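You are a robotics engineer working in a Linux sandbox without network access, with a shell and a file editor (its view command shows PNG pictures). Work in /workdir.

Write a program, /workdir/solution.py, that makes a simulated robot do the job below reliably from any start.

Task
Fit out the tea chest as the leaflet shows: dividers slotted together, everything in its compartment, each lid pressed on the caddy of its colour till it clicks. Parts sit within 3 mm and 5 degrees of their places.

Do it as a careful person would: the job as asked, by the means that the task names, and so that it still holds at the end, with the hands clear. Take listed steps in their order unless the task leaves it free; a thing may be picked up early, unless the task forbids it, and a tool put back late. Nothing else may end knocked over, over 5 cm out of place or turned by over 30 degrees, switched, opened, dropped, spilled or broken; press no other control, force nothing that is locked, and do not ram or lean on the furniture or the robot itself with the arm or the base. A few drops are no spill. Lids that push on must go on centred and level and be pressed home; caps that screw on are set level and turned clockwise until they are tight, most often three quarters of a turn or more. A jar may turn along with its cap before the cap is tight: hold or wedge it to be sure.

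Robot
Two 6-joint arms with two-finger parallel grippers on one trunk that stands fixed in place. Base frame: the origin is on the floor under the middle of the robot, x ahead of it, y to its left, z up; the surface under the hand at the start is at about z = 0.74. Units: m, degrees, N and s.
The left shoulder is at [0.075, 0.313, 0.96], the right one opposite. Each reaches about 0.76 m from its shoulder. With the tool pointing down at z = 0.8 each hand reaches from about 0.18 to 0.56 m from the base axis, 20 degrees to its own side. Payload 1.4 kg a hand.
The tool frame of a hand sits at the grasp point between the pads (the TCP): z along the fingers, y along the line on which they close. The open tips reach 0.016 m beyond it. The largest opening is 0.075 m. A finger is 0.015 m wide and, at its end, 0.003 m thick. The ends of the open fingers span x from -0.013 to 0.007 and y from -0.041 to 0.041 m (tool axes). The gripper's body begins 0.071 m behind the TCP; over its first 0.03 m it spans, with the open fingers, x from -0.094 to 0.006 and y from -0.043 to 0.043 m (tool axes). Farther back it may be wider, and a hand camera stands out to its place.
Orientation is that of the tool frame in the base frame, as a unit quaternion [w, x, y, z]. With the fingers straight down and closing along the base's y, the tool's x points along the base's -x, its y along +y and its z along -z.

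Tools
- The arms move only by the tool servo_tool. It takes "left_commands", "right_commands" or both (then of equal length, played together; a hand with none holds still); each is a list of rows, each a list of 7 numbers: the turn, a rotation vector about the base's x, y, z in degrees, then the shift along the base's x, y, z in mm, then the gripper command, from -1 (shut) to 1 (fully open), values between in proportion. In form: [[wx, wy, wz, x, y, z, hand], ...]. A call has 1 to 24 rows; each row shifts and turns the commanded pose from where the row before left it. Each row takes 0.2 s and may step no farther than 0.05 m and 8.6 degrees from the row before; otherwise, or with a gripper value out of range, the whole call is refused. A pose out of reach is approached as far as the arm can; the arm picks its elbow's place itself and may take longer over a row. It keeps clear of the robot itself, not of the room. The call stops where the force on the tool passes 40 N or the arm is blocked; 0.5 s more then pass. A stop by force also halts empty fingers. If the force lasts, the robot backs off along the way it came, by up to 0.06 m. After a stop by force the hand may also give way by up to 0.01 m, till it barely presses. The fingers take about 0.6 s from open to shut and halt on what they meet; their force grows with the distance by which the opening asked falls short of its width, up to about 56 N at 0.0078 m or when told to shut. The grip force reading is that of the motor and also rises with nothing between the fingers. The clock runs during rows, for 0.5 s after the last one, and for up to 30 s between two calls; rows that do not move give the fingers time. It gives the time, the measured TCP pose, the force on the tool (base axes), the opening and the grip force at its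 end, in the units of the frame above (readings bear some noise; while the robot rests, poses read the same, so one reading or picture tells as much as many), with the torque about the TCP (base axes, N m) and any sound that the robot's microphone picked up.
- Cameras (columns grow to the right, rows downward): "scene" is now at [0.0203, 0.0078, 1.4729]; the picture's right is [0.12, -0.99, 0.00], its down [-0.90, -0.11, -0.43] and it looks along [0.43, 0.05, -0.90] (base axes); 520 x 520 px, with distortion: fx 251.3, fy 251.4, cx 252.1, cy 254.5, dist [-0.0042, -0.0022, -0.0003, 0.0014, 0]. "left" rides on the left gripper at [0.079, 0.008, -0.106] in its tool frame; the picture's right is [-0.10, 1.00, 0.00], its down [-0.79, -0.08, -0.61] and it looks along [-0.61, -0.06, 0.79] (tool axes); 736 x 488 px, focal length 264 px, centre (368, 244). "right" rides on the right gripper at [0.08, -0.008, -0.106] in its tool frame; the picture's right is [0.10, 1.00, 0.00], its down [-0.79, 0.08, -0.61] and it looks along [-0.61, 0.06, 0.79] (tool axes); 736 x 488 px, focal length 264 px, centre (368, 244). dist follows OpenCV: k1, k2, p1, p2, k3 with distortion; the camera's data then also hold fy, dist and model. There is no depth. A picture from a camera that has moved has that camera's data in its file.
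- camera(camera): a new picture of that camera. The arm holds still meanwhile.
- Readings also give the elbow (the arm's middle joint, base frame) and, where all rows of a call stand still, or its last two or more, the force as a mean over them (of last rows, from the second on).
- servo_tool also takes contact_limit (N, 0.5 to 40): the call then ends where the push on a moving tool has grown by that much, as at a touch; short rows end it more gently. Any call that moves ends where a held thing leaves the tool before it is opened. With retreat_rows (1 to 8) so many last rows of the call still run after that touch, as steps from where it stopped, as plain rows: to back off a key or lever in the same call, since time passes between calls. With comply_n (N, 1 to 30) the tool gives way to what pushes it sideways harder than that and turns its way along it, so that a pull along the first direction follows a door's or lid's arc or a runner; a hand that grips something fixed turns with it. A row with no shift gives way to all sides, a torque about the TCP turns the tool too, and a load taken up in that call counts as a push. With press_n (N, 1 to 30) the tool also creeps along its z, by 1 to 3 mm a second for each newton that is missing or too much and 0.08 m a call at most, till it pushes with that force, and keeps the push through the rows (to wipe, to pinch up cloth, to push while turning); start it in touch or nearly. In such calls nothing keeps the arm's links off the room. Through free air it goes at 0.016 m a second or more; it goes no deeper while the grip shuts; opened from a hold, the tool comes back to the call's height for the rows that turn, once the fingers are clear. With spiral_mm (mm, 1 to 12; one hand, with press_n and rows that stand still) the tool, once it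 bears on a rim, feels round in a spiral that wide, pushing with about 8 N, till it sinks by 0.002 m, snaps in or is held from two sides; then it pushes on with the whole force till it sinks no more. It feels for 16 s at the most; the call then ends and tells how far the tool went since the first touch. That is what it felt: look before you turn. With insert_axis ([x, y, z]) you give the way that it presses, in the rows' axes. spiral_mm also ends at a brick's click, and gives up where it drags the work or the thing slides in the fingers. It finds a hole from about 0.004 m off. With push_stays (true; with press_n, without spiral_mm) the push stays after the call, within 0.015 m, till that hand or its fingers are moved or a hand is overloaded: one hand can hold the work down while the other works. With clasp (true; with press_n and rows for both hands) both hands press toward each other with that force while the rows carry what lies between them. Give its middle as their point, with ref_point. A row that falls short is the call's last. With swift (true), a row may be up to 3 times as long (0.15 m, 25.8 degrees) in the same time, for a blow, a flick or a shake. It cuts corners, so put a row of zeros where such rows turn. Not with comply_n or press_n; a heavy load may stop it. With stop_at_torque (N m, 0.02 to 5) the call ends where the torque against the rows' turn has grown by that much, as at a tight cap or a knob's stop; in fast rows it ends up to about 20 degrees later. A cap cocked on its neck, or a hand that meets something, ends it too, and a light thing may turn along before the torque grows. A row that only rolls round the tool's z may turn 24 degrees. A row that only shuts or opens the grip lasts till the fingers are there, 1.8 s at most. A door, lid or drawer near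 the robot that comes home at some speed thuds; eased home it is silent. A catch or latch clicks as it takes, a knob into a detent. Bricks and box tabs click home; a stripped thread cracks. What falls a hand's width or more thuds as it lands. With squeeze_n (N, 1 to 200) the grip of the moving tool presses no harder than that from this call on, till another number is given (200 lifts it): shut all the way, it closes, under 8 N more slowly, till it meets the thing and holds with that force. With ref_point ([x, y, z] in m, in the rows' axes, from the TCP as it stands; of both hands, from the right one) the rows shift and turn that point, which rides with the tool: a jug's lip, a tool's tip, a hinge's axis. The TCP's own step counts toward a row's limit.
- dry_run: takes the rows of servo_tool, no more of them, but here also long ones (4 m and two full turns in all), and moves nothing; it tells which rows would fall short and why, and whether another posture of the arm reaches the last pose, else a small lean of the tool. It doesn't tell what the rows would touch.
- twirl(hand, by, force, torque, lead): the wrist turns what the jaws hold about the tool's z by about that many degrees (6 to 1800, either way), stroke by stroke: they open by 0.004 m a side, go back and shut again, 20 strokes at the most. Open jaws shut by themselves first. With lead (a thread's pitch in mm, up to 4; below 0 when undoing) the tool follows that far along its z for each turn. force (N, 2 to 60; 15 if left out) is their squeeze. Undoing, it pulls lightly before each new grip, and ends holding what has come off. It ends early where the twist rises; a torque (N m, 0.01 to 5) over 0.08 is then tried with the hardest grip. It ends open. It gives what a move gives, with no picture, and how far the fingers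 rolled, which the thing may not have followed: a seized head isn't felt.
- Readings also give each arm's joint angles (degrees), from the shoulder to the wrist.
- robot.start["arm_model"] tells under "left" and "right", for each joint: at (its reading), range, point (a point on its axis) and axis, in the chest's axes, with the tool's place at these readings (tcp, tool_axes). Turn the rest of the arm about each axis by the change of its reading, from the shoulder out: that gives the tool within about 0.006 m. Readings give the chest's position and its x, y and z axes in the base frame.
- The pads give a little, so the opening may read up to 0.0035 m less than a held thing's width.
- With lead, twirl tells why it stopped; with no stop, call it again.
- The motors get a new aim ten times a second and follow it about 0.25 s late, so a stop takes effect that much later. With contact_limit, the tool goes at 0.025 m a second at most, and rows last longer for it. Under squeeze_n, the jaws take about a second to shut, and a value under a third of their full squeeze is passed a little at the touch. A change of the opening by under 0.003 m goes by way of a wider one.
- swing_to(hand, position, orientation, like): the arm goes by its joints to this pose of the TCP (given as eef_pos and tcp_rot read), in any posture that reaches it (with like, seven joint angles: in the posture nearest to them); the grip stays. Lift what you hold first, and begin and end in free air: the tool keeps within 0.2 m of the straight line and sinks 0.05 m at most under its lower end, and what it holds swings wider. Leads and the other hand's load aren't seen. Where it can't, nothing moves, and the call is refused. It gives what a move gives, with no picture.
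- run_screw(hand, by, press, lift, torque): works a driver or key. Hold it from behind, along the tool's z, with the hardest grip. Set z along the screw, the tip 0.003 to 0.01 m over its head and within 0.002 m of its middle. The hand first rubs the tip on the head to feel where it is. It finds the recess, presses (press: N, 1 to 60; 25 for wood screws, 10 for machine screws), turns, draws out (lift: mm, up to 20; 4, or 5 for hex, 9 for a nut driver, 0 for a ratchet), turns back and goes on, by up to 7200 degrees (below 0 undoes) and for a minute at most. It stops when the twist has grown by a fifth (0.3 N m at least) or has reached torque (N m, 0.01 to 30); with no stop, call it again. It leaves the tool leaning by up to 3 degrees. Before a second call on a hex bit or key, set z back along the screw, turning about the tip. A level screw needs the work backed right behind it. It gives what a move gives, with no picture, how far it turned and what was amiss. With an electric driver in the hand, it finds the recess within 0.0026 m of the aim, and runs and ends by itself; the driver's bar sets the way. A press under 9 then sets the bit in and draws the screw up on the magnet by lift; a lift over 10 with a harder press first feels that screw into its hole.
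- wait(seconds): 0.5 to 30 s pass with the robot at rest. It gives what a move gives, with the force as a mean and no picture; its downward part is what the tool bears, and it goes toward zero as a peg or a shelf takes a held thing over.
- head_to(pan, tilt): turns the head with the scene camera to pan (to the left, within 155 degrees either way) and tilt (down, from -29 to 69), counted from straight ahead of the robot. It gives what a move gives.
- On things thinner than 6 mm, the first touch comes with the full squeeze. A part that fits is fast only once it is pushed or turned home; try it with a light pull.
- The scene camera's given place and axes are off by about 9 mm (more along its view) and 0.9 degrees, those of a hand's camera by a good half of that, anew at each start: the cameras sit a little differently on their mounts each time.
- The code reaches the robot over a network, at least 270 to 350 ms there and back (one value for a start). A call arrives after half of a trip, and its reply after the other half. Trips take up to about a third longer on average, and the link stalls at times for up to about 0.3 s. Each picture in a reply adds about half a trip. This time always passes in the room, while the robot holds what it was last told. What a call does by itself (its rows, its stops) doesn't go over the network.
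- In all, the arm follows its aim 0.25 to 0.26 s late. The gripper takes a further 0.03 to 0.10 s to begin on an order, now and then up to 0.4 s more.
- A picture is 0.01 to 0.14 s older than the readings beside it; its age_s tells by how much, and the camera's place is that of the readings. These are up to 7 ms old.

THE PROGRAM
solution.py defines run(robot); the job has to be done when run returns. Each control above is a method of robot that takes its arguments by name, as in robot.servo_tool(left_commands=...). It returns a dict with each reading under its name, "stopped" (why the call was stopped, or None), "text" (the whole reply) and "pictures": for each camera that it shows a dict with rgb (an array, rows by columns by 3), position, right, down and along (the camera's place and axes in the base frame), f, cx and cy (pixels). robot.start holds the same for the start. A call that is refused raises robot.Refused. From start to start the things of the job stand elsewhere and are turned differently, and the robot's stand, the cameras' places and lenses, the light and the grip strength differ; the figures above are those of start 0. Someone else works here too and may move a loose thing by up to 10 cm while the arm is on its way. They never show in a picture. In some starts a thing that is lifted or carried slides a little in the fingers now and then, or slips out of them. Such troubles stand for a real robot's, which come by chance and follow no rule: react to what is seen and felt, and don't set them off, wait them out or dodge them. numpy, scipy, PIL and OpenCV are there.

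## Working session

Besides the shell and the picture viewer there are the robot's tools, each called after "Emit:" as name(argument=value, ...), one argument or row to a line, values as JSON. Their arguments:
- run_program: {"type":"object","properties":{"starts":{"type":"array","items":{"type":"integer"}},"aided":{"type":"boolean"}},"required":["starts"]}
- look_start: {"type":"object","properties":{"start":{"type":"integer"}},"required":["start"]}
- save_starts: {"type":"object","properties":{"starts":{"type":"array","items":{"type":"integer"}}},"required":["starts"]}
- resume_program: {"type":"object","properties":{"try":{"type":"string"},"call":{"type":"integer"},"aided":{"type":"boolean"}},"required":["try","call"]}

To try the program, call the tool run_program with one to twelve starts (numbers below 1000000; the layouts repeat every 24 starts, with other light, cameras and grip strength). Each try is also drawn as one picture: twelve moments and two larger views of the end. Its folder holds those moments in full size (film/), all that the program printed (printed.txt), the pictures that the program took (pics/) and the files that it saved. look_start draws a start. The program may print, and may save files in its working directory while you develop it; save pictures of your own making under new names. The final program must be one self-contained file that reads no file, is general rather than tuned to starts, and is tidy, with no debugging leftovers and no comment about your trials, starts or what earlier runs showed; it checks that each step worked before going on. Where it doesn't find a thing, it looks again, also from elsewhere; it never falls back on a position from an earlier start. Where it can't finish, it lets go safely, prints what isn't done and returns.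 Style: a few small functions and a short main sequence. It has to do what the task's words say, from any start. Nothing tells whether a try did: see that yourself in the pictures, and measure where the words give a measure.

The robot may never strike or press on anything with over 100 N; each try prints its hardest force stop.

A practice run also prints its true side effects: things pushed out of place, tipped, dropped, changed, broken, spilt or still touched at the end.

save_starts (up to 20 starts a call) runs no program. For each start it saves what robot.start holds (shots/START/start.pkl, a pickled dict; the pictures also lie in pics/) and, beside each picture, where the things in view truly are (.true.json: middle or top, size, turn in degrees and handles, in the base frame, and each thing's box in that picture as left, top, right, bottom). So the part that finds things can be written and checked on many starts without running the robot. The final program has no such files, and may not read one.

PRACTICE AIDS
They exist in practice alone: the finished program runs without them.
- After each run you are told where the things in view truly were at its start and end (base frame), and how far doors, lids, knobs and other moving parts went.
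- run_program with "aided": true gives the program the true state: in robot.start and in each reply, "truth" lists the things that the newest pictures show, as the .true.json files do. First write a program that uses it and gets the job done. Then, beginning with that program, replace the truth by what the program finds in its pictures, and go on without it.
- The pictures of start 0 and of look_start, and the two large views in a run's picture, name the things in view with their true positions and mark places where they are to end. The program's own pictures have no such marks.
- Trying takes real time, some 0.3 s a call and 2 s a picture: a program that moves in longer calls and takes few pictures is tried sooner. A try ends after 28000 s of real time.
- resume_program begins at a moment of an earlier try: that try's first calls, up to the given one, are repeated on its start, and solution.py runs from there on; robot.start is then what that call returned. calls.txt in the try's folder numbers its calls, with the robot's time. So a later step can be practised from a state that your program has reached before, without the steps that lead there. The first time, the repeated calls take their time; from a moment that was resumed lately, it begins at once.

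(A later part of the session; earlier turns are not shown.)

```bash
cd /workdir; cat src/d_arm.py src/e_survey.py
```

```text
# ---------------------------------------------------------------- arms

TABLE, MAT = 740., 8.
CRUISE = TABLE + 92
# By how many degrees each joint trails its command through friction, and gives under 1 N m.
FRICTION = np.array([.24, .38, .3, .3, .24, .19])
SOFTNESS = np.array([1., 1, 1, 4.2, 4.2, 4.2])
# By how many degrees the base joint trails its motor, whose angle is what is read.
PLAY = .09
# What may be amiss with an arm: joint offsets, the seat of its hand, the seat of its base.
ERROR_SPREAD = np.array([.8, 1, 1, 4, 3, 4, 1, 1, .7, .3, .3, .2, 10, 2.5, 4, .25, .8, .01])
PARKED = np.array([-25., -22, 112, 78, 90, -25])


def camera_pose(picture):
    pose = shift(*np.multiply(picture["position"], 1000))
    axes = np.transpose([picture[axis] for axis in ("right", "down", "along")])
    pose[:3, :3] = Rotation.from_matrix(axes).as_matrix()
    return pose


def tool_reading(reply, name):
    w, x, y, z = reply[f"{name}_tcp_rot"]
    pose = shift(*np.multiply(reply[f"{name}_eef_pos"], 1000))
    pose[:3, :3] = Rotation.from_quat([x, y, z, w]).as_matrix()
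    return pose


def white_of(rgb):
    pixels = rgb[::4, ::4].reshape(-1, 3).astype(float)
    brightness = pixels.sum(1)
    return np.median(pixels[brightness >= np.percentile(brightness, 85)], 0)


class Arm:
    """One arm. Its methods take and give true poses; joint angles are as they are read."""

    def __init__(self, robot, name, side):
        self.robot, self.name, self.side = robot, name, side
        self.error = np.zeros(len(ERROR_SPREAD))
        self.grip, self.load, self.white, self.clicked = 1., None, None, False
        self.joints, self.tried = inverse(side, tool_reading(robot.start, name))[0], []
        self.take_reading(robot.start)
        self.aim, self.command, self.drift = self.joints, self.joints, np.zeros(6)
        self.given_mount = inv(forward(side, self.joints)) @ camera_pose(robot.start["pictures"][name])
        self.mount = self.given_mount

    def take_reading(self, reply):
        self.opening = reply[f"{self.name}_grip_width"] * 1000
        self.reply = reply
        self.follow(tool_reading(reply, self.name))

    def follow(self, reading):
        """Takes the joint angles, and the place of the load, from a tool pose as it is read."""
        joints = inverse(self.side, reading)[0]
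        self.lag = np.clip(joints[0] - self.joints[0], -PLAY, PLAY)
        self.joints = joints - [self.lag, 0, 0, 0, 0, 0]
        if self.load:
            self.load[0].pose = self.tool @ self.load[1]

    @staticmethod
    def joint_errors(joints, error):
        """By how much the joints truly differ from their readings: offsets, and sag."""
        out = np.sin(np.radians(np.cumsum(joints[..., 1:4], -1) - [0, ELBOW_BEND, 0]))
        return error[:6] + out @ [[0, .57, 0, 0, 0, 0], [0, .3, .15, 0, 0, 0], [0, 0, .1, .7, 0, 0]]

    def base_error(self, error):
        return shift(*shoulder(self.side)) @ twist(error[12:]) @ shift(*-shoulder(self.side))

    def tool_at(self, joints, error=None):
        error = self.error if error is None else error
        true = joints + self.joint_errors(joints, error)
        return self.base_error(error) @ forward(self.side, true) @ twist(error[6:12])

    @property
    def tool(self):
        return self.tool_at(self.joints)

    def joints_for(self, tool):
        """The joint readings for the pose(s), and the margin left to the arm's limits."""
        tool = inv(self.base_error(self.error)) @ tool @ inv(twist(self.error[6:12]))
        true, slack = inverse(self.side, tool)
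        joints = true - self.joint_errors(true - self.joint_errors(true, self.error), self.error)
        room = np.minimum(joints - LOWEST, HIGHEST - joints).min(-1) - 3
        return joints, np.minimum(np.minimum(room, slack - 2), joints[..., 2] - ELBOW_BEND - 6)

    def drawn_in(self, tool, margin=0):
        """The pose, drawn toward the shoulder as far as it takes to reach it with the margin."""
        inward = unit((shoulder(self.side) - place_of(tool)) * [1, 1, 0])
        poses = shift(*np.outer(inward, np.arange(0, 150, 2))) @ tool
        margins = self.joints_for(poses)[1]
        return poses[np.argmax(margins > (margin if margins.max() > margin else 0))]

    def staleness(self, tools):
        """How much each of the poses is like one that has been tried for the same part."""
        return sum(np.exp(-norm(step_between(tools, tried) / [40, 40, 40, 25, 25, 25]) ** 2) for tried in self.tried)

    def points(self):
        """Points on the hand and on what it holds, in the tool frame."""
        points = hand_points(self.opening)
        if self.load:
            thing, hold = self.load
            points = np.vstack([points, thing.corners(hold)])
        return points

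    def bottom(self, tool):
        return apply(tool, self.points())[..., Z].min(-1)

    def send(self, path):
        """Commands a list of joint angles, and makes sure of the load."""
        path = [self.command, *path]
        path = [self.command] + [row for a, b in zip(path, path[1:]) for row in self.swing(a, b, 48, 8.4)]
        poses = forward(self.side, np.array(path))
        rows = [[*map(float, step[3:]), *map(float, step[:3]), self.grip]
                for step in step_between(poses[:-1], poses[1:])]
        for first in range(0, len(rows), 24):
            try:
                reply = self.robot.servo_tool(**{f"{self.name}_commands": rows[first:first + 24]})
            except self.robot.Refused as refusal:
                self.rebase()
                raise Setback(f"a move of the {self.name} arm was refused: {refusal}")
            self.take_reading(reply)
            self.command = path[min(first + 24, len(rows))]
            self.clicked |= "snap" in reply["text"] or "click" in reply["text"]
            trouble = reply["stopped"] or "out of reach" in reply["text"] and "out of reach"
            if trouble:
                self.rebase()
            if self.load and self.opening < .7 * self.load[0].size[Y] - 1.5:
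                thing, self.load = self.load[0], None
                raise thing.lose("has slipped out")
            if trouble:
                raise Setback(f"the {self.name} arm fell short: {trouble}")

    def rebase(self):
        """Lets the place where the arm has come to rest count as its aim."""
        self.aim, self.command = self.joints, self.joints + self.drift

    def push(self, path):
        """Leads the joints along a path, each commanded ahead by what friction holds back."""
        commands = []
        for joints in path:
            self.drift = np.clip(self.drift + 8 * (joints - self.aim), -FRICTION, FRICTION)
            self.aim = joints
            commands.append(joints + self.drift)
        self.send(commands + commands[-1:])

    def move(self, path):
        """Follows a path through free air."""
        self.push(path)
        miss = step_between(self.tool, self.tool_at(self.aim))
        LOG('  move', self.name, len(path), 'miss', -miss, 'F', self.reply[f'{self.name}_force'])
        self.rebase()
        if norm(miss[:3]) > 35:
            raise Setback(f"the {self.name} arm did not get where it was sent")

    def swing(self, start, end, pace=36., turning=7.):
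        """Rows that lead by the joints from start to end."""
        for count in itertools.count(1):
            path = np.linspace(start, end, count + 1)
            poses = forward(self.side, path)
            steps = step_between(poses[:-1], poses[1:])
            if norm(steps[:, :3]).max() <= pace and norm(steps[:, 3:]).max() <= turning:
                return list(path[1:])

    def line(self, start, goal, pace):
        """Rows that lead straight from the joint angles at start to the goal pose."""
        pose = self.tool_at(start)
        step = step_between(pose, goal)
        count = int(max(norm(step[:3]) / pace, norm(step[3:]) / min(6, pace / 2))) + 1
        path = [start]
        for k in range(1, count + 1):
            path += self.swing(path[-1], self.joints_for(self.drawn_in(stepped(pose, step * k / count)))[0])
        return path[1:]

    def raised(self, tool, height):
        return self.drawn_in(shift(z=max(0, height - self.bottom(tool))) @ tool, 6)

    def route(self, goal):
        """Rows that lead up, over all that stands on the table, and down to the goal."""
        for height in CRUISE + np.arange(0, 120, 15):
            up, over = (self.raised(pose, height) for pose in (self.tool_at(self.aim), goal))
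            across = self.swing(self.joints_for(up)[0], self.joints_for(over)[0])
            if self.bottom(self.tool_at(np.array(across))).min() > CRUISE - 4:
                break
        rise = self.line(self.aim, up, 25)
        rise += rise[-1:] * (len(rise) > 1)
        descent = self.line(across[-1], goal, 20)
        return rise + across + across[-1:] * (len(descent) > 1) + descent

    def travel(self, goal):
        self.move(self.route(goal))

    def slide(self, goal, pace=12.):
        self.move(self.line(self.aim, goal, pace))

    def rise(self):
        """Draws the hand straight up, clear of all that stands on the table."""
        if self.bottom(self.tool) < CRUISE - 10:
            self.move(self.line(self.aim, self.raised(self.tool, CRUISE), 10))

    def settle(self, goal, within=.7, tries=6):
        """Nudges the load, or else the fingertips, to the goal; the height may be less exact."""
        points = self.load[0].corners(self.load[1]) if self.load else np.array([[0, 0, 16.]])
        lead = self.joints.copy()
        for _ in range(tries):
            miss = apply(goal, points) - apply(self.tool, points)
            if (np.maximum(norm(miss[:, :2]), abs(miss[:, Z]) - 1.3) < within + norm(points) / 200).all():
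                break
            aim = self.drawn_in(shift(z=-np.clip(miss[:, Z].mean(), -.7, .7)) @ goal)
            nudge = .8 * (self.joints_for(aim)[0] - self.joints)
            lead += nudge
            nudge[0] += .8 * (np.clip(5 * nudge[0], -PLAY, PLAY) - self.lag)
            self.send([self.command + nudge])
            held_up = norm(jacobian(self.side, self.joints)[:3] @ (lead - self.joints)) > 14
            if held_up:
                self.send([self.command + self.joints - lead])
            self.drift = np.clip(self.command - self.joints, -FRICTION, FRICTION)
            self.rebase()
            LOG('    nudge', step_between(goal, self.tool))
            if held_up:
                raise Setback(f"something holds the {self.name} hand up")

    def lean(self, goal, pace):
        """Aims at a goal that something may be in the way of."""
        self.push(self.line(self.aim, goal, pace))
        LOG('  lean', self.name, 'miss', step_between(goal, self.tool), 'F', self.reply[f'{self.name}_force'], self.reply[f'{self.name}_wrist_torque'])

    def press(self, force):
        """Pushes straight down with the force, till the next move."""
        give = SOFTNESS * np.degrees(jacobian(self.side, self.joints)[Z]) * -force / 1000
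        self.send([*np.linspace(self.command, self.aim + self.drift + give, 7)[[1, 2, 3, 4, 5, 6, 6, 6]]])
        LOG('  press', force, 'miss', step_between(self.tool_at(self.aim), self.tool), 'F', self.reply[f'{self.name}_force'], self.clicked)

    def park(self):
        if abs(self.joints - PARKED).max() > 3:
            self.travel(self.tool_at(PARKED))

    def holding(self, pose):
        """The tool pose at which the load has the given pose."""
        return pose @ inv(self.load[1])

        """The opening that the fingers take with the next move."""
        self.grip = float(np.clip(2 * opening / FULL_OPENING - 1, -1, 1))

    def grip_now(self, opening):
        self.set_grip(opening)
        self.push([self.aim])

    def look(self):
        picture = self.robot.camera(camera=self.name)["pictures"][self.name]
        self.follow(camera_pose(picture) @ inv(self.given_mount))
        if self.white is None:
            self.white = white_of(picture["rgb"])
        view = View(picture, self.tool @ self.mount, self.white)
        view.cover(self.tool, self.opening)
        view.arm, view.joints = self, self.joints
        return view


# ---------------------------------------------------------------- getting to know the place

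def find_chest(robot):
    """The chest, roughly, as the scene camera sees it."""
    picture = robot.camera(camera="scene")["pictures"]["scene"]
    view = View(picture, camera_pose(picture), white_of(picture["rgb"])).patch()
    chest = Thing("chest", "brown")
    fits = [Fit(view, chest.edges, start, start, (60, 60, 8, 1, 1, 5))
            for start in shift(*grid((430, 570), (-150, 0, 150)), TABLE)]
    best = max(fits, key=lambda fit: fit.quality)
    LOG('scene chest', untwist(best.pose), best.quality)
    if best.quality < .4:
        raise Setback("the chest is not to be seen")
    chest.pose = shift(*best.pose[:2, 3], TABLE) @ turn(Z, heading_of(best.pose))
    return chest


def vantages(arm, chest, lowest=CRUISE + 10):
    """Many tool poses that the arm reaches, well above the table and short of the leaflet."""
    bearing, out, height, aim, tilt, roll = RANDOM.uniform(
        (-75, 200, lowest + 15, -100, -20, -15), (40, 600, 1030, 100, 50, 15), (6000, 6)).T
    tools = (shift(*shoulder(arm.side)[:2], height) @ turn(Z, arm.side * bearing) @ shift(x=out)
             @ pointing(aim, tilt) @ turn(X, roll))
    tools = tools[arm.joints_for(tools)[1] > 6]
    points = apply(tools, hand_points(FULL_OPENING)[::3])
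    middle = place_of(chest.pose)
    return tools[(points[..., Z].min(1) > lowest) & (points[..., X].min(1) > 150)
                 & (points[..., X].max(1) < middle[X] + 130)
                 & (abs(points[..., Y] - middle[Y]).max(1) < 530)
                 & ((points[..., Y] * arm.side).min(1) > -150)]


def in_sight(arm, tools, points, margin=15):
    """For each tool pose, which points the open hand's camera would show."""
    picture = arm.robot.start["pictures"][arm.name]
    view = View(picture, np.eye(4), 1.)
    view.cover(inv(arm.mount), FULL_OPENING, 2 * margin)
    view.covered[:margin] = view.covered[:, :margin] = view.covered[:, -margin:] = 255
    return view.shows(view.project(points, inv(tools @ arm.mount)))


def find_fingers(arm, view):
    """Sets the camera's place on the hand by the look of the fingers."""
    start = view.pose @ inv(arm.given_mount)
    fit = Fit(view.uncovered(), lambda eye: finger_edges(arm.opening), start, view.pose, (5, 5, 6, .4, .4, .4))
    LOG('fingers', arm.name, fit.offset, fit.support)
    return fit.support, inv(fit.pose) @ view.pose


def adjust(arms, chest, sightings):
    """Finds the arms' errors and the chest's pose that best explain where it was seen."""
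    size = len(ERROR_SPREAD)
    first = np.array([*chest.pose[:2, 3], heading_of(chest.pose)])

    def unpack(values):
        x, y, heading = first + values[-3:]
        return values[:-3].reshape(-1, size), shift(x, y, TABLE) @ turn(Z, heading)

    def misses(values):
        errors, pose = unpack(values)
        result = [(errors / ERROR_SPREAD).ravel(), values[-3:] / [30, 30, 5]]
        for arm, error in zip(arms, errors):
            if sightings[arm]:
                joints, seen = map(np.array, zip(*sightings[arm]))
                miss = untwist(inv(arm.tool_at(joints, error)) @ pose @ inv(arm.mount @ seen))
                miss = miss / [1.5, 1.5, 1.5, .3, .3, .3]
                result.append((miss / (1 + (miss / 3) ** 2) ** .25).ravel())
        return np.concatenate(result)

    solution = least_squares(misses, np.concatenate([arm.error for arm in arms] + [np.zeros(3)]))
    errors, chest.pose = unpack(solution.x)
    for arm, error in zip(arms, errors):
        arm.error = error
    return np.sqrt(np.mean(solution.fun[2 * size + 3:] ** 2))


def calibrate(arms, chest):
    """Shows each hand's camera the chest from several postures. Returns the pictures."""
    sightings, views = {arm: [] for arm in arms}, []
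    corners = np.transpose(grid((-65, 0, 65), (-149, -75, 0, 75, 149), (0, 45)))
    for arm in arms:
        visited, mounts = [], []
        while len(sightings[arm]) < 6 and len(visited) < 10:
            tools = vantages(arm, chest, CRUISE + (10 if len(sightings[arm]) > 1 else 40))
            shown = in_sight(arm, tools, apply(chest.pose, corners), 25).mean(1)
            distance = norm(place_of(tools @ arm.mount) - place_of(chest.pose))
            joints = arm.joints_for(tools)[0]
            novelty = np.min([norm((joints - other) * [2, 2, 2, 1.5, 1, .5])
                              for other in visited or [joints]], 0)
            choice = np.argmax(np.minimum(novelty, 110) + 500 * shown - np.maximum(distance, 300) * .8)
            visited.append(joints[choice])
            arm.travel(tools[choice])
            view = arm.look()
            mounts.append(find_fingers(arm, view))
            arm.mount = max(mounts, key=lambda mount: mount[0])[1]
            view.pose = arm.tool @ arm.mount
            view.cover(arm.tool, arm.opening)
            turns = 4.5 if len(sightings[arm]) < 2 else 2
            fit = Fit(view, chest.edges, chest.pose, view.pose, (12, 12, 12, turns, turns, turns))
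            fit = Fit(view, chest.edges, fit.pose, fit.pose, (6, 6, 10, 3, 3, 3))
            views.append(view)
            if fit.quality > .7 and fit.shown > .6:
                sightings[arm].append((arm.joints, inv(view.pose) @ fit.pose))
                misfit = adjust(arms, chest, sightings)
                LOG('calib', arm.name, shown[choice], distance[choice], fit.quality, fit.shown, 'misfit', misfit)
        LOG('error', arm.name, arm.error, place_of(arm.mount) - place_of(arm.given_mount), untwist(chest.pose))
        if len(sightings[arm]) < 4:
            raise Setback(f"the {arm.name} camera does not make out the chest")
        arm.park()
    for view in views:
        view.pose = view.arm.tool_at(view.joints) @ view.arm.mount
    return views


def survey(arms, chest, spots, views=()):
    """Takes pictures until each of the spots has been seen twice from near by."""
    def coverage(arm, tools):
        rays = place_of(tools @ arm.mount)[:, None] - spots
        steepness = unit(rays)[..., Z]
        return (in_sight(arm, tools, spots) * ramp(norm(rays), 520, 340)
                * ramp(steepness, .4, .65) * ramp(steepness, 1.02, .94))

    views = list(views)
    wanted = np.full(len(spots), 1.7)
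    for view in views:
        wanted -= coverage(view.arm, view.arm.tool_at(view.joints[None]))[0]
    for arm in arms:
        own = (spots[:, Y] - chest.pose[Y, 3] / 2) * arm.side > 0
        if not own.any():
            continue
        tools = vantages(arm, chest)
        offered = coverage(arm, tools) * own
        for _ in range(6):
            gain = np.minimum(offered, np.maximum(wanted, 0)).sum(1) - norm(arm.joints_for(tools)[0] - arm.joints) * 2e-4 * own.sum()
            choice = np.argmax(gain)
            LOG('survey', arm.name, gain[choice], np.maximum(wanted, 0)[own].sum())
            if gain[choice] < .015 * own.sum():
                break
            arm.travel(tools[choice])
            views.append(arm.look())
            wanted -= coverage(arm, tools[choice:choice + 1])[0]
            offered[norm(place_of(tools) - place_of(tools[choice])) < 50] = 0
        arm.park()
    return views


def table_spots(chest):
    x, y = grid(np.arange(-215, 300, 35), np.arange(-525, 526, 35))
    spots = np.stack([x, y, np.full(len(x), 30)], 1)
    return spots[(x < 200) | (abs(y) > 190)] + place_of(chest.pose)
```

```bash
cd /workdir; cat src/f_detect.py src/g_plan.py
```

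```text
# ---------------------------------------------------------------- finding things

SURE = .66


def solids_of(things, but=()):
    return [solid for thing in things if thing.pose is not None and thing not in but
            for solid in thing.solids()]


def distances(points, solids):
    """About how far each point is from the nearest of the solids; below zero inside."""
    columns = np.ascontiguousarray(points.reshape(-1, 3).T)
    nearest = np.full(columns.shape[1], 1e3)
    for middle, half, is_round in solids:
        x, y, z = abs(middle[:3, :3].T @ (columns - middle[:3, 3:]))
        aside = np.sqrt(x * x + y * y) - half[X] if is_round else np.maximum(x - half[X], y - half[Y])
        nearest = np.minimum(nearest, np.maximum(aside, z - half[Z]))
    return nearest.reshape(points.shape[:-1])


def clearness(view, points):
    """How good a look the view has at each point."""
    rays = place_of(view.pose) - points
    return (view.shows(view.project(points)) * ramp(norm(rays), 750, 200) ** 2
            * ramp(unit(rays)[..., Z], .2, .6))


def likely_spots(views, thing, floors):
    """The spots over the floors where the views agree best on the thing's colour."""
    spots = floors + [0, 0, thing.size[Z] * .6]
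    votes, weights = 0, .15
    for view in views:
        weight, points = clearness(view, spots), spots
        if thing.kind == "caddy":
            points = spots + unit((place_of(view.pose) - spots) * [1, 1, 0]) * thing.size[X] / 2
        vote = view.glimpse("curls" if thing.colour == "white" else thing.colour, points)
        if thing.kind == "caddy":
            vote *= .4 + 2 * view.glimpse("dark", spots + [0, 0, thing.size[Z] * .35])
        votes, weights = votes + weight * vote, weights + weight
    votes, best = votes / weights, []
    while votes.max() > .04 and len(best) < 60:
        best.append(spots[np.argmax(votes)])
        votes[norm((spots - best[-1]) * [1, 1, 2]) < 30] = 0
    return best


def rests(thing, toppled):
    """The attitudes in which a thing may rest, each with the height of its middle."""
    width, depth, height = thing.size
    if not toppled:
        headings = [0] if thing.round else np.arange(0, 90 if width == depth else 180, 30)
        return [(turn(Z, heading), height / 2) for heading in headings]
    lying = [(turn(Z, heading) @ turn(X, 90), depth / 2) for heading in np.arange(0, 360, 30)]
    return lying + [(turn(X, 180), height / 2)] * (thing.kind == "lid")


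def in_rack(thing, pose):
    """An upright divider stands in a rack on a mat; pictures tell little of its height."""
    return "divider" in thing.kind and lean_of(pose) < 10


def fit_thing(view, thing, pose, slack, lean, solids, heading=None, height=4):
    """Fits a thing that may have shifted by the slack and leant by the angle from the pose."""
    heading = heading or lean
    if in_rack(thing, pose):
        pose, lean, height = shift(*pose[:2, 3], TABLE + MAT) @ turn(Z, heading_of(pose)), .2, .5
    pivot = shift(*place_of(thing.middle(pose))) @ turn(Z, heading_of(pose))
    return Fit(view, thing.edges, pose, pivot, (*np.broadcast_to(slack, 2), height, lean, lean, heading), solids)


def refit(view, thing, pose, slack, solids, height=4):
    """Fits a thing anew. It counts as upright unless a lean fits clearly better."""
    leaning = fit_thing(view, thing, pose, slack, 1.5 if "divider" in thing.kind else 4, solids, height=height)
    if lean_of(pose) > 45 or "divider" in thing.kind:
        return leaning
    top = place_of(pose @ shift(z=thing.size[Z] * .75))
    level = shift(*top) @ turn(Z, heading_of(pose)) @ shift(z=-thing.size[Z] * .75)
    upright = fit_thing(view, thing, level, slack, .4, solids, 4, height)
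    return max(upright, leaning, key=lambda fit: fit.quality + .06 * (fit is upright))


def best_views(views, points, solids, count=3):
    merits = [np.mean(clearness(view, points) * ~hidden(place_of(view.pose), points, solids)) for view in views]
    return [views[k] for k in np.argsort(merits)[::-1][:count] if merits[k] > .04]


def overlaps(thing, pose, solids):
    return distances(place_of(thing.middle(pose)), solids) < min(thing.size) / 2 * (thing.kind != "lid")


def examine(views, thing, spot, toppled, solids):
    """The pose near a spot that fits the thing best, and how well the clearest views agree."""
    slack = (14 + max(thing.size[X] - 50, 0) / 3, 14)
    starts = [shift(*spot) @ shift(z=height - thing.size[Z] * .6) @ attitude @ shift(z=-thing.size[Z] / 2)
              for attitude, height in rests(thing, toppled)]
    best = None, 0
    for view in best_views(views, spot + CIRCLE[::5] * max(thing.size) * .6, solids, 2):
        patch = view.patch(view.project(spot + CIRCLE * (max(thing.size) + 25)), 30)
        fits = [fit_thing(patch, thing, start, slack, 6, solids, 12) for start in starts]
        fits = [fit for fit in fits if not overlaps(thing, fit.pose, solids)]
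        for fit in sorted(fits, key=lambda fit: -fit.quality * fit.shown ** .3)[:2]:
            if fit.quality < .3:
                continue
            checks = [refit(other, thing, fit.pose, (slack[X] - 11, 3), solids, 3)
                      for other in best_views(views, thing.corners(fit.pose), solids)]
            quality = np.average([check.quality for check in checks] + [0],
                                 weights=[check.shown for check in checks] + [.15])
            if quality > best[1]:
                best = max(checks, key=lambda check: check.quality * check.shown).pose, quality
        if best[1] > SURE:
            break
    return best


def detect(views, things, wanted, floors):
    """Looks in the views for the wanted things, large and sure ones first, and sets their poses."""
    spots, results = {}, {}

    def best_find(thing, least, toppled):
        solids = solids_of(things)
        if str(thing) not in spots:
            spots[str(thing)] = likely_spots(views, thing, floors)
        free = [spot for spot in spots[str(thing)] if distances(spot, solids) > thing.size[Z] / 5]
        best = None, least - .15 * (thing.kind == "long divider")
        for spot in free[:2 if least == SURE and toppled else 7]:
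            key = str(thing), toppled, *spot
            if key not in results or results[key][1] and overlaps(thing, results[key][0], solids):
                results[key] = examine(views, thing, spot, toppled, solids)
                LOG('examine', thing, toppled, spot, results[key][1], '' if results[key][0] is None else untwist(thing.middle(results[key][0])))
            if results[key][1] > best[1] and not overlaps(thing, results[key][0], solids):
                best = results[key]
            if best[1] > SURE:
                break
        return best

    groups = [list(group) for _, group in itertools.groupby(wanted, lambda thing: max(thing.size[X], 50))]
    for least, toppled, group in itertools.product((SURE, .54, .42), (False, True), groups):
        for _ in group:
            finds = [(thing, *best_find(thing, least, toppled)) for thing in group if thing.pose is None
                     and (not toppled or thing.size[Z] > 50 or thing.last_seen is not None)]
            finds = [find for find in finds if find[1] is not None]
            if finds:
                thing, thing.pose, _ = max(finds, key=lambda find: find[2])


def table_floor(bounds):
    """Points on the table where a thing may lie, on a mat or not."""
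    low, high = np.minimum(bounds[:, :2] + [[15, 35], [-35, -35]], 860)
    return np.transpose(grid(np.linspace(low[X], high[X], 115), np.linspace(low[Y], high[Y], 210), [TABLE + MAT / 2]))


def chest_floors(chest):
    """Points on the chest and on the parts in it, where a dropped thing may come to lie."""
    return apply(chest.pose, np.transpose(grid(np.arange(-60, 61, 5), np.arange(-145, 146, 5), (46, 65))))


def table_bounds(views, chest):
    """The lowest and the highest corner of the room over the table, found by its pale top."""
    bounds = np.array([place_of(chest.pose)] * 2) + [[0, 0, 0], [0, 0, 1000]]
    for end, axis in itertools.product((0, 1), (X, Y)):
        out, aside = grid(np.arange(170, 800, 4), np.arange(-150, 151, 50) * (3 - 2 * axis))
        points = place_of(chest.pose) + np.outer(out * (2 * end - 1), np.eye(3)[axis]) + np.outer(aside, np.eye(3)[1 - axis])
        weights = np.array([clearness(view, points) for view in views])
        pale = np.sum(weights * [view.glimpse("white", points) for view in views], 0)
        excess = (2 * pale - weights.sum(0) - .01) / (weights.sum(0) + .01)
        bounds[end, axis] += (2 * end - 1) * (170 + 4 * np.argmax(np.cumsum(excess.reshape(-1, 7).sum(1))))
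    return bounds


# ---------------------------------------------------------------- planning grips

# How far beyond the TCP the middle of a thing is held, and what speaks against holding it farther out.
PINCH, SHALLOW_PINCHES = 8., {13: 5, 19: 11, 22: 14, 25: 18, 27: 25}
# For each kind: the height of the fingertips over its foot, and the places along it to grip.
GRIPS = {"long divider": (22, (0, -56, -112)), "short divider": (22, (-29,)), "carton": (42, (0,)),
         "caddy": (41, (0,)), "closed caddy": (51, (0,)), "jar": (43, (0,)), "lid": (2.5, (0,))}
PICK_GAP, RELEASE_GAP = 18., 7.
RELAY_COST = 4.
BODY_FRONT, ARM_GAP = 170., 180.


def ways_to_hold(thing):
    """Tool poses in the thing's frame, and what speaks against each.

    A thing is held by its top, or by the very fingertips if it is far off, or by its side.
    """
    def by_top(tilts, pinch, height, along=0):
        attitudes = pointing(0, tilts) @ shift(z=-pinch)
        tips = apply(attitudes, finger_sections(0)[0, 0])[..., Z].min(1)
        return shift(x=along, z=height - tips) @ attitudes

    height, places = GRIPS[thing.kind]
    groups = [(by_top(np.arange(-40, 71, 5), PINCH, height, along), rank) for rank, along in enumerate(places)]
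    if "divider" not in thing.kind:
        tilts = np.arange(48, 57) if thing.kind == "lid" else np.arange(58, 75, 2)
        groups += [(by_top(tilts, pinch, thing.size[Z] - 8), cost) for pinch, cost in SHALLOW_PINCHES.items()]
    if "divider" not in thing.kind and lean_of(thing.pose) > 45:
        groups += [(shift(z=thing.size[Z] * .58) @ pointing(0, np.arange(-175, 180, 10)) @ shift(z=-PINCH - 3), 0)]
    return np.concatenate([ways for ways, _ in groups]), np.concatenate([[cost] * len(ways) for ways, cost in groups])


def spun(thing, pose):
    """The poses in which the thing looks the same; of a round one, the first has a level y."""
    if not thing.round:
        return pose @ turn(Z, np.arange(0, 360, 90 if thing.size[X] == thing.size[Y] else 180))
    level = np.degrees(np.arctan2(pose[Z, Y], pose[Z, X]))
    return pose @ turn(Z, level + np.arange(0, 360, 10))


def tool_costs(bench, arm, thing, pose, tools, leeway=0):
    """How awkward each tool pose is for holding the thing at the pose.

    The cost is endless where the arm does not reach or the hand would touch something.
    """
    points = hand_points(thing.size[Y] + bench.gap_at(pose))
    allowance = 5 * ramp(points[:, Z], -15, -70) - leeway
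    low, high = (BODY_FRONT, bench.bounds[0, Y] - 150, min(thing.bottom(pose), TABLE + 10)), bench.bounds[1]
    costs = np.full(tools.shape[:-2], np.inf)
    joints, margins = arm.joints_for(tools)
    usable = (margins > -leeway) & (apply(tools, points[::5])[..., Z].min(-1) > low[Z] - leeway)
    usable[usable] = arm_gap(arm.side, joints[usable], PARKED) > ARM_GAP - 5 * leeway
    if usable.any():
        points = apply(tools[usable], points)
        near = [solid for solid in bench.solids(thing) if distances(place_of(pose), [solid]) < 200]
        x, y, z = np.moveaxis(points, -1, 0)
        room = np.minimum.reduce([high[X] - x, x - low[X], high[Y] - y, y - low[Y], 3 * (z - low[Z])])
        room[z < CRUISE] = np.minimum(room[z < CRUISE], distances(points[z < CRUISE], near))
        room = (room - allowance).min(-1)
        margins = np.minimum(margins[usable], arm.joints_for(shift(z=45) @ tools[usable])[1]).clip(-2)
        costs[usable] = (np.where(room > 0, 8 * np.exp(-room / 2.5), np.inf) + 8 * np.exp(-margins / 5)
                         + ((180 - lean_of(tools[usable])) / 40) ** 2 + abs(joints[usable][:, 5]) / 300
                         + 1.5 * arm.staleness(tools[usable]))
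    return costs


def grip_costs(bench, arm, thing, pose, ways):
    """For each way to hold the thing at the pose: the best tool pose, and its cost."""
    tools = spun(thing, pose) @ ways[:, None]
    costs = tool_costs(bench, arm, thing, pose, tools)
    return tools[np.arange(len(ways)), costs.argmin(1)], costs.min(1)


def stops_for(bench, thing):
    """Poses in which the thing may be put down: on the strip in front of the chest, or in its rack."""
    if "divider" in thing.kind:
        return [] if thing.taken_at is None else [thing.taken_at]
    spots = apply(bench.chest.pose, np.transpose(grid((-175, -125), np.arange(-130, 131, 65), [20])))
    spots = spots[(distances(spots, bench.solids(thing)) > 45) & (spots[:, X] > bench.bounds[0, X] + 40)]
    places = [(spot, rest) for spot in spots for rest in rests(thing, False)]
    if lean_of(thing.pose) > 45:
        places += [(spot, rest) for spot in spots[1:4] for rest in rests(thing, True)[:12]]
    return [shift(*spot[:2], TABLE + height) @ attitude @ shift(z=-thing.size[Z] / 2)
            for spot, (attitude, height) in places]


class Plan:
    """How a thing best gets to its slot: at once, or by way of stops on the table."""

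    def __init__(self, bench, thing, slot):
        self.bench, self.thing = bench, thing
        self.ways, self.penalties = ways_to_hold(thing)
        self.poses = [bench.chest.pose @ slot.place] + stops_for(bench, thing)
        costs = np.array([[self.putting(arm, k, self.ways)[1] + self.penalties for arm in bench.arms]
                          for k in range(len(self.poses))])
        self.remaining = np.array([0] + [np.inf] * (len(costs) - 1))
        for _ in range(4):
            self.onward = (costs + self.remaining[:, None, None]).min(0)
            self.remaining[1:] = RELAY_COST + (costs[1:] + self.onward).min((1, 2))

    def putting(self, arm, k, ways):
        tools, costs = grip_costs(self.bench, arm, self.thing, self.poses[k], ways)
        if k == 0:
            costs = 2 * costs + np.interp(180 - lean_of(tools), (30, 45, 55), (0, 7.5, 40))
        return tools, costs

    def taking(self, arm):
        """What it costs to begin with this arm, the way to hold the thing, and the tool pose."""
        tools, costs = grip_costs(self.bench, arm, self.thing, self.thing.pose, self.ways)
        costs += self.penalties + self.onward[self.bench.arms.index(arm)]
        return costs.min(), self.ways[costs.argmin()], tools[costs.argmin()]

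    def destination(self, arm):
        """Where the arm had best put the thing as it now holds it, and whether that is the slot."""
        options = [self.putting(arm, k, inv(arm.load[1])[None]) for k in range(len(self.poses))]
        costs = np.array([cost[0] for _, cost in options]) + np.minimum(self.remaining, 99)
        if np.isinf(costs.min()):
            raise Setback(f"the {arm.name} hand has no way to put the {self.thing} down")
        return options[costs.argmin()][0][0] @ arm.load[1], costs.argmin() == 0
```

```bash
cd /workdir; sed -n 1,60p src/c_vision.py; cat src/h_bench.py
```

```text
# ---------------------------------------------------------------- vision

class Thing:
    def __init__(self, kind, colour, pose=None):
        self.kind, self.colour, self.pose = kind, colour, pose
        self.stowed, self.last_seen, self.searches, self.taken_at = False, None, 0, None
        self.size, self.round = np.array(KINDS[kind][1], float), KINDS[kind][2]

    def __str__(self):
        return f"{self.colour} {self.kind}"

    def lose(self, reason):
        """Notes that the thing has to be looked for. Returns the setback that this is."""
        if self.pose is not None:
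            self.last_seen, self.searches = place_of(self.middle()), 0
        self.pose, self.stowed = None, False
        return Setback(f"the {self} {reason}")

    def edges(self, eye):
        return KINDS[self.kind][0](eye, self.colour)

    def middle(self, pose=None):
        return (self.pose if pose is None else pose) @ shift(z=self.size[Z] / 2)

    def corners(self, pose=None):
        """The corners of the box around it, and the middles of the box's long edges."""
        return apply(self.pose if pose is None else pose, np.transpose(grid((-.5, 0, .5), (-.5, .5), (0, 1))) * self.size)

    def bottom(self, pose):
        """The height of its lowest point."""
        half, up = self.size / 2, abs(pose[Z, :3])
        depth = half[Z] * up[Z] + half[X] * norm(up[:2]) if self.round else half @ up
        return self.middle(pose)[Z, 3] - depth

    def solids(self, pose=None):
        """The boxes or cylinders it is made of: middle pose, half size, whether round."""
        middle = self.middle(pose)
        if self.kind != "chest":
            return [(middle, self.size / 2, self.round)]
        walls = [((x, 0, 0), (5.5, 149, 22.5)) for x in (-59.5, 59.5)]
        walls += [((0, y, 0), (65, 5.5, 22.5)) for y in (-143.5, 143.5)]
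        return [(middle @ shift(*at), np.array(half), False) for at, half in walls]


def hidden(eye, points, solids):
    """Which points one of the solids hides from the eye; one that holds the eye does not."""
    if not solids:
        return np.zeros(len(points), bool)
    middles, halves, is_round = map(np.array, zip(*solids))
    local = apply(inv(middles), eye[None])[:, 0]
    inward = inv(middles @ turn(Z, is_round * np.degrees(np.arctan2(local[:, Y], local[:, X]))))
    origin = np.moveaxis(apply(inward, points), -1, 0)
    ray = np.moveaxis(apply(inward, eye[None]), -1, 0) - origin + 1e-6
    centre, half = -origin / ray, halves.T[..., None] / abs(ray)
    first, last = (centre - half).max(0), (centre + half).min(0)
    return ((np.maximum(first, 1.5 / norm(points - eye)) < last) & (last < 1)).any(0)




# ---------------------------------------------------------------- the bench

FLOOR, DEPTH, LID_SEAT = 8., 37.7, 50.
IN_PLANE = np.array([1, 0, 1, 0, 1, 0])
TEAS = ("green", "yellow", "red", "blue", "purple")
ROW = (112, 56, 0, -56, -112)
# The leaflet, in its order: what goes where in the chest.
LEAFLET = (
    [("long divider", "wood", shift(z=FLOOR) @ turn(Z, 90))]
    + [("short divider", "wood", shift(0, y, FLOOR)) for y in (-84, -28, 28, 84)]
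    + [("caddy", tea, shift(28, y, FLOOR)) for tea, y in zip(TEAS, ROW)]
    + [("lid", tea, shift(28, y, FLOOR + LID_SEAT)) for tea, y in zip(TEAS, ROW)]
    + [("carton", "pink", shift(-28, 0, FLOOR))]
    + [("jar", colour, shift(-28, y, FLOOR))
       for colour, y in (("amber", -112), ("white", -56), ("white", 56), ("amber", 112))])


class Slot:
    """A place in the chest, and the part that has been put there."""

    def __init__(self, kind, colour, place):
        self.kind, self.colour, self.place, self.part = kind, colour, place, None
        self.tolerance = 2.

    def __str__(self):
        return f"{self.colour} {self.kind} at y = {self.place[Y, 3]:.0f} mm"

    def filled(self):
        return self.part is not None and self.part.stowed

    def miss(self, chest):
        """How far the part is off its place, in mm; a degree counts as 0.6 mm."""
        off = inv(chest.pose @ self.place) @ self.part.pose
        heading = 0 if self.part.round else abs((heading_of(off) + 45) % 90 - 45)
        return max(norm(place_of(off)), .6 * lean_of(off), .6 * heading)

    def done(self, chest):
        """Whether the part sits well enough. A caddy is centred when it gets its lid."""
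        return self.filled() and self.miss(chest) < min(self.tolerance, 3) + 3 * (self.kind == "caddy")


class Bench:
    """The arms, and what is known of the table: the chest, the parts, and their slots."""

    def __init__(self, robot):
        self.arms = [Arm(robot, "left", 1), Arm(robot, "right", -1)]
        self.slots = [Slot(*entry) for entry in LEAFLET]
        self.parts = [Thing(kind, colour) for kind, colour, _ in LEAFLET]
        self.robot, self.chest, self.bounds, self.chest_lost = robot, None, None, False

    def get_to_know(self):
        """Calibrates the arms, and finds the chest, the table's edges and the parts."""
        for arm in self.arms:
            arm.park()
        self.chest = find_chest(self.robot)
        views = survey(self.arms, self.chest, table_spots(self.chest), calibrate(self.arms, self.chest))
        self.bounds = table_bounds(views, self.chest)
        detect(views, [self.chest] + self.parts, self.parts, table_floor(self.bounds))
        LOG('bounds', self.bounds - place_of(self.chest.pose), 'missing', [str(part) for part in self.parts if part.pose is None])

    def clear_view(self):
        for arm in self.arms:
            arm.rise()
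            if not arm.load:
                arm.set_grip(FULL_OPENING)
            arm.park()

    def search(self, thing):
        """Looks for a thing around where it was last seen, or else for all loose ones anew."""
        spots, floors = table_spots(self.chest), table_floor(self.bounds)
        wanted = [part for part in self.parts if part.pose is None]
        if thing.searches > 1 or thing.last_seen is not None and self.over_chest(thing.last_seen):
            floors = np.vstack([floors, chest_floors(self.chest)])
        if thing.last_seen is not None and thing.searches % 2 == 0:
            spots = spots[norm((spots - thing.last_seen)[:, :2]) < 140]
            floors = floors[norm((floors - thing.last_seen)[:, :2]) < 220]
        else:
            wanted = [part for part in self.parts if not part.stowed]
        thing.searches += 1
        self.clear_view()
        views = survey(self.arms, self.chest, spots)
        for part in wanted:
            part.pose = None
        detect(views, [self.chest] + self.parts, wanted, floors)
        LOG('search', thing, None if thing.pose is None else untwist(thing.pose))
        if thing.pose is None:
            raise Setback(f"the {thing} is not to be seen")

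    def search_chest(self):
        self.clear_view()
        self.set_chest(find_chest(self.robot).pose)
        self.chest_lost = False

    def other(self, arm):
        return self.arms[arm is self.arms[0]]

    def part(self, kind, colour):
        return next(part for part in self.parts if (part.kind, part.colour) == (kind, colour))

    def ready(self, slot):
        """Whether the earlier steps that the slot builds on are done."""
        return all(other.filled() for other in self.slots[:self.slots.index(slot)]
                   if "divider" in other.kind or slot.kind == "lid" and other.colour == slot.colour)

    def join(self, slot, arm):
        """Notes that the lid in the arm's fingers and its caddy are one thing from now on."""
        lid, caddy, lower = slot.part, self.part("caddy", slot.colour), shift(z=-LID_SEAT)
        closed = Thing("closed caddy", slot.colour, lid.pose @ lower)
        closed.taken_at, arm.load = closed.pose, (closed, arm.load[1] @ lower)
        slot.kind, slot.place, slot.part = closed.kind, slot.place @ lower, closed
        self.parts = [part for part in self.parts if part not in (lid, caddy)] + [closed]
        self.slots = [other for other in self.slots if other.part is not caddy]

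    def solids(self, *but):
        return solids_of([self.chest] + self.parts, but)

    def screens(self, view, *but):
        """All that may hide something from a hand's camera, the other hand included."""
        other = self.other(view.arm)
        return self.solids(*but) + hand_solids(other.tool, other.opening)

    def over_chest(self, point):
        return (abs(apply(inv(self.chest.pose), point))[:2] < self.chest.size[:2] / 2).all()

    def gap_at(self, pose):
        """By how much the fingers may open wider than a thing at the pose."""
        return RELEASE_GAP if self.over_chest(place_of(pose)) else PICK_GAP

    def set_chest(self, pose):
        for part in self.parts:
            if part.stowed:
                part.pose = pose @ inv(self.chest.pose) @ part.pose
        self.chest.pose = pose

    def dividers(self):
        return [part for part in self.parts if part.stowed and "divider" in part.kind]

    def chest_edges(self, eye):
        """The edges of the chest, and the far top edges of the dividers in it."""
        edges = self.chest.edges(eye)
        for part in self.dividers():
            seat = inv(self.chest.pose) @ part.pose
            away = -np.sign(apply(inv(seat), eye)[Y])
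            ends = apply(seat, np.array([(x * part.size[X], 2 * away, part.size[Z]) for x in (-.47, .47)]))
            edges += line(*ends, seat[:3, Y] * away, part.colour)
        return edges

    def chest_in(self, view):
        """The chest's pose as the picture shows it."""
        start = shift(*self.chest.pose[:2, 3], TABLE) @ turn(Z, heading_of(self.chest.pose))
        screens = self.screens(view, self.chest, *self.dividers())
        for slack in (4, 12, 30):
            fit = Fit(view, self.chest_edges, start, start, (slack, slack, 2.5, .6, .6, slack / 4), screens)
            LOG('  chest', view.arm.name, fit.offset, 'q', fit.quality, 'shown', fit.shown, norm(fit.spread.T))
            SHOW(view, fit, 'chest')
            if fit.quality > .6:
                return fit.pose
        self.chest_lost = True
        raise Setback("the chest is not where it was")

    def look_at_chest(self, arm):
        view = arm.look()
        self.set_chest(self.chest_in(view))
        return view

    def standing(self, view, part):
        """Fits a part that stands on the chest's floor."""
        seat = inv(self.chest.pose) @ part.pose
        start = self.chest.pose @ shift(*seat[:2, 3], FLOOR) @ turn(Z, heading_of(seat))
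        fit = Fit(view, part.edges, start, start, (2.5, 2.5, .3, .1, .1, 3), self.screens(view, part))
        LOG('  standing', part, untwist(inv(self.chest.pose) @ fit.pose), 'q', fit.support, fit.tint, 'shown', fit.shown)
        SHOW(view, fit, str(part))
        return fit

    def check(self, view, part):
        """Takes from a picture where a part stands in the chest. Tells whether it shows."""
        fit = self.standing(view, part)
        if fit.found():
            part.pose = fit.pose
        TRUTH('stowed', self, part)
        return fit.found()

    def measure_standing(self, arm):
        """Takes from a picture how the load sits in the fingers while it stands in the chest."""
        thing = arm.load[0]
        self.check(self.look_at_chest(arm), thing)
        arm.load = thing, inv(arm.tool) @ thing.pose

    def review(self):
        """Looks from several sides at where the parts stand in the chest."""
        sightings = {part: [] for part in self.parts if part.stowed and part not in self.dividers()}
        self.clear_view()
        for view in survey(self.arms, self.chest, self.chest.corners()):
            self.set_chest(self.chest_in(view))
            for part, seen in sightings.items():
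                fit = self.standing(view, part)
                if fit.found():
                    seen.append((untwist(inv(part.pose) @ fit.pose), (fit.shown * fit.support) ** 2))
        for part, seen in sightings.items():
            if seen:
                offsets, weights = zip(*seen)
                part.pose = part.pose @ twist(np.average(offsets, 0, weights))
                TRUTH('review', self, part)
            else:
                part.lose("is not in its compartment")

    def sight(self, arm, thing, slack, height):
        """Takes a thing's pose from a new picture."""
        view = self.look_at_chest(arm) if self.over_chest(place_of(thing.pose)) else arm.look()
        if thing.stowed:
            self.check(view, thing)
            return
        fit = refit(view, thing, thing.pose, slack, self.screens(view, thing), height)
        LOG('  sight', thing, step_between(thing.pose, fit.pose), 'q', fit.support, fit.tint, 'shown', fit.shown, norm(fit.spread.T))
        SHOW(view, fit, str(thing))
        if not fit.found():
            raise thing.lose("is not where it was")
        thing.pose = fit.pose

    def measure(self, arm, watcher=None):
        """Takes from pictures where the chest is, and how the arm's load sits in its fingers.

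        A watcher's side view adds how the load has slid and turned between the pads.
        """
        view, thing = self.look_at_chest(arm), arm.load[0]
        start, pinch = arm.tool @ twist(untwist(arm.load[1]) * IN_PLANE), arm.tool @ shift(z=PINCH)
        if watcher:
            side = watcher.look()
            side.pose = self.chest.pose @ inv(self.chest_in(side)) @ side.pose
        for spread in ((3, .7, 3, .6, 4, .6), (8, 1, 8, 1, 12, 1)):
            fit = Fit(view.uncovered(), thing.edges, start, pinch, spread,
                      self.screens(view, thing) + hand_solids(arm.tool, arm.opening))
            LOG('  load', thing, fit.offset, 'q', fit.support, fit.tint, 'shown', fit.shown, norm(fit.spread.T))
            SHOW(view, fit, 'load')
            if watcher:
                fit = Fit(side, thing.edges, fit.pose if fit.found() else start, pinch,
                          spread * IN_PLANE + .01, self.screens(side, thing))
                LOG('  side', thing, fit.offset, 'q', fit.support, fit.tint, 'shown', fit.shown, norm(fit.spread.T))
                SHOW(side, fit, 'load')
            if fit.found():
                thing.pose, arm.load = fit.pose, (thing, inv(arm.tool) @ fit.pose)
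                TRUTH('held', self, thing)
                return view
        raise Setback(f"the {thing} is not to be seen in the fingers")
```

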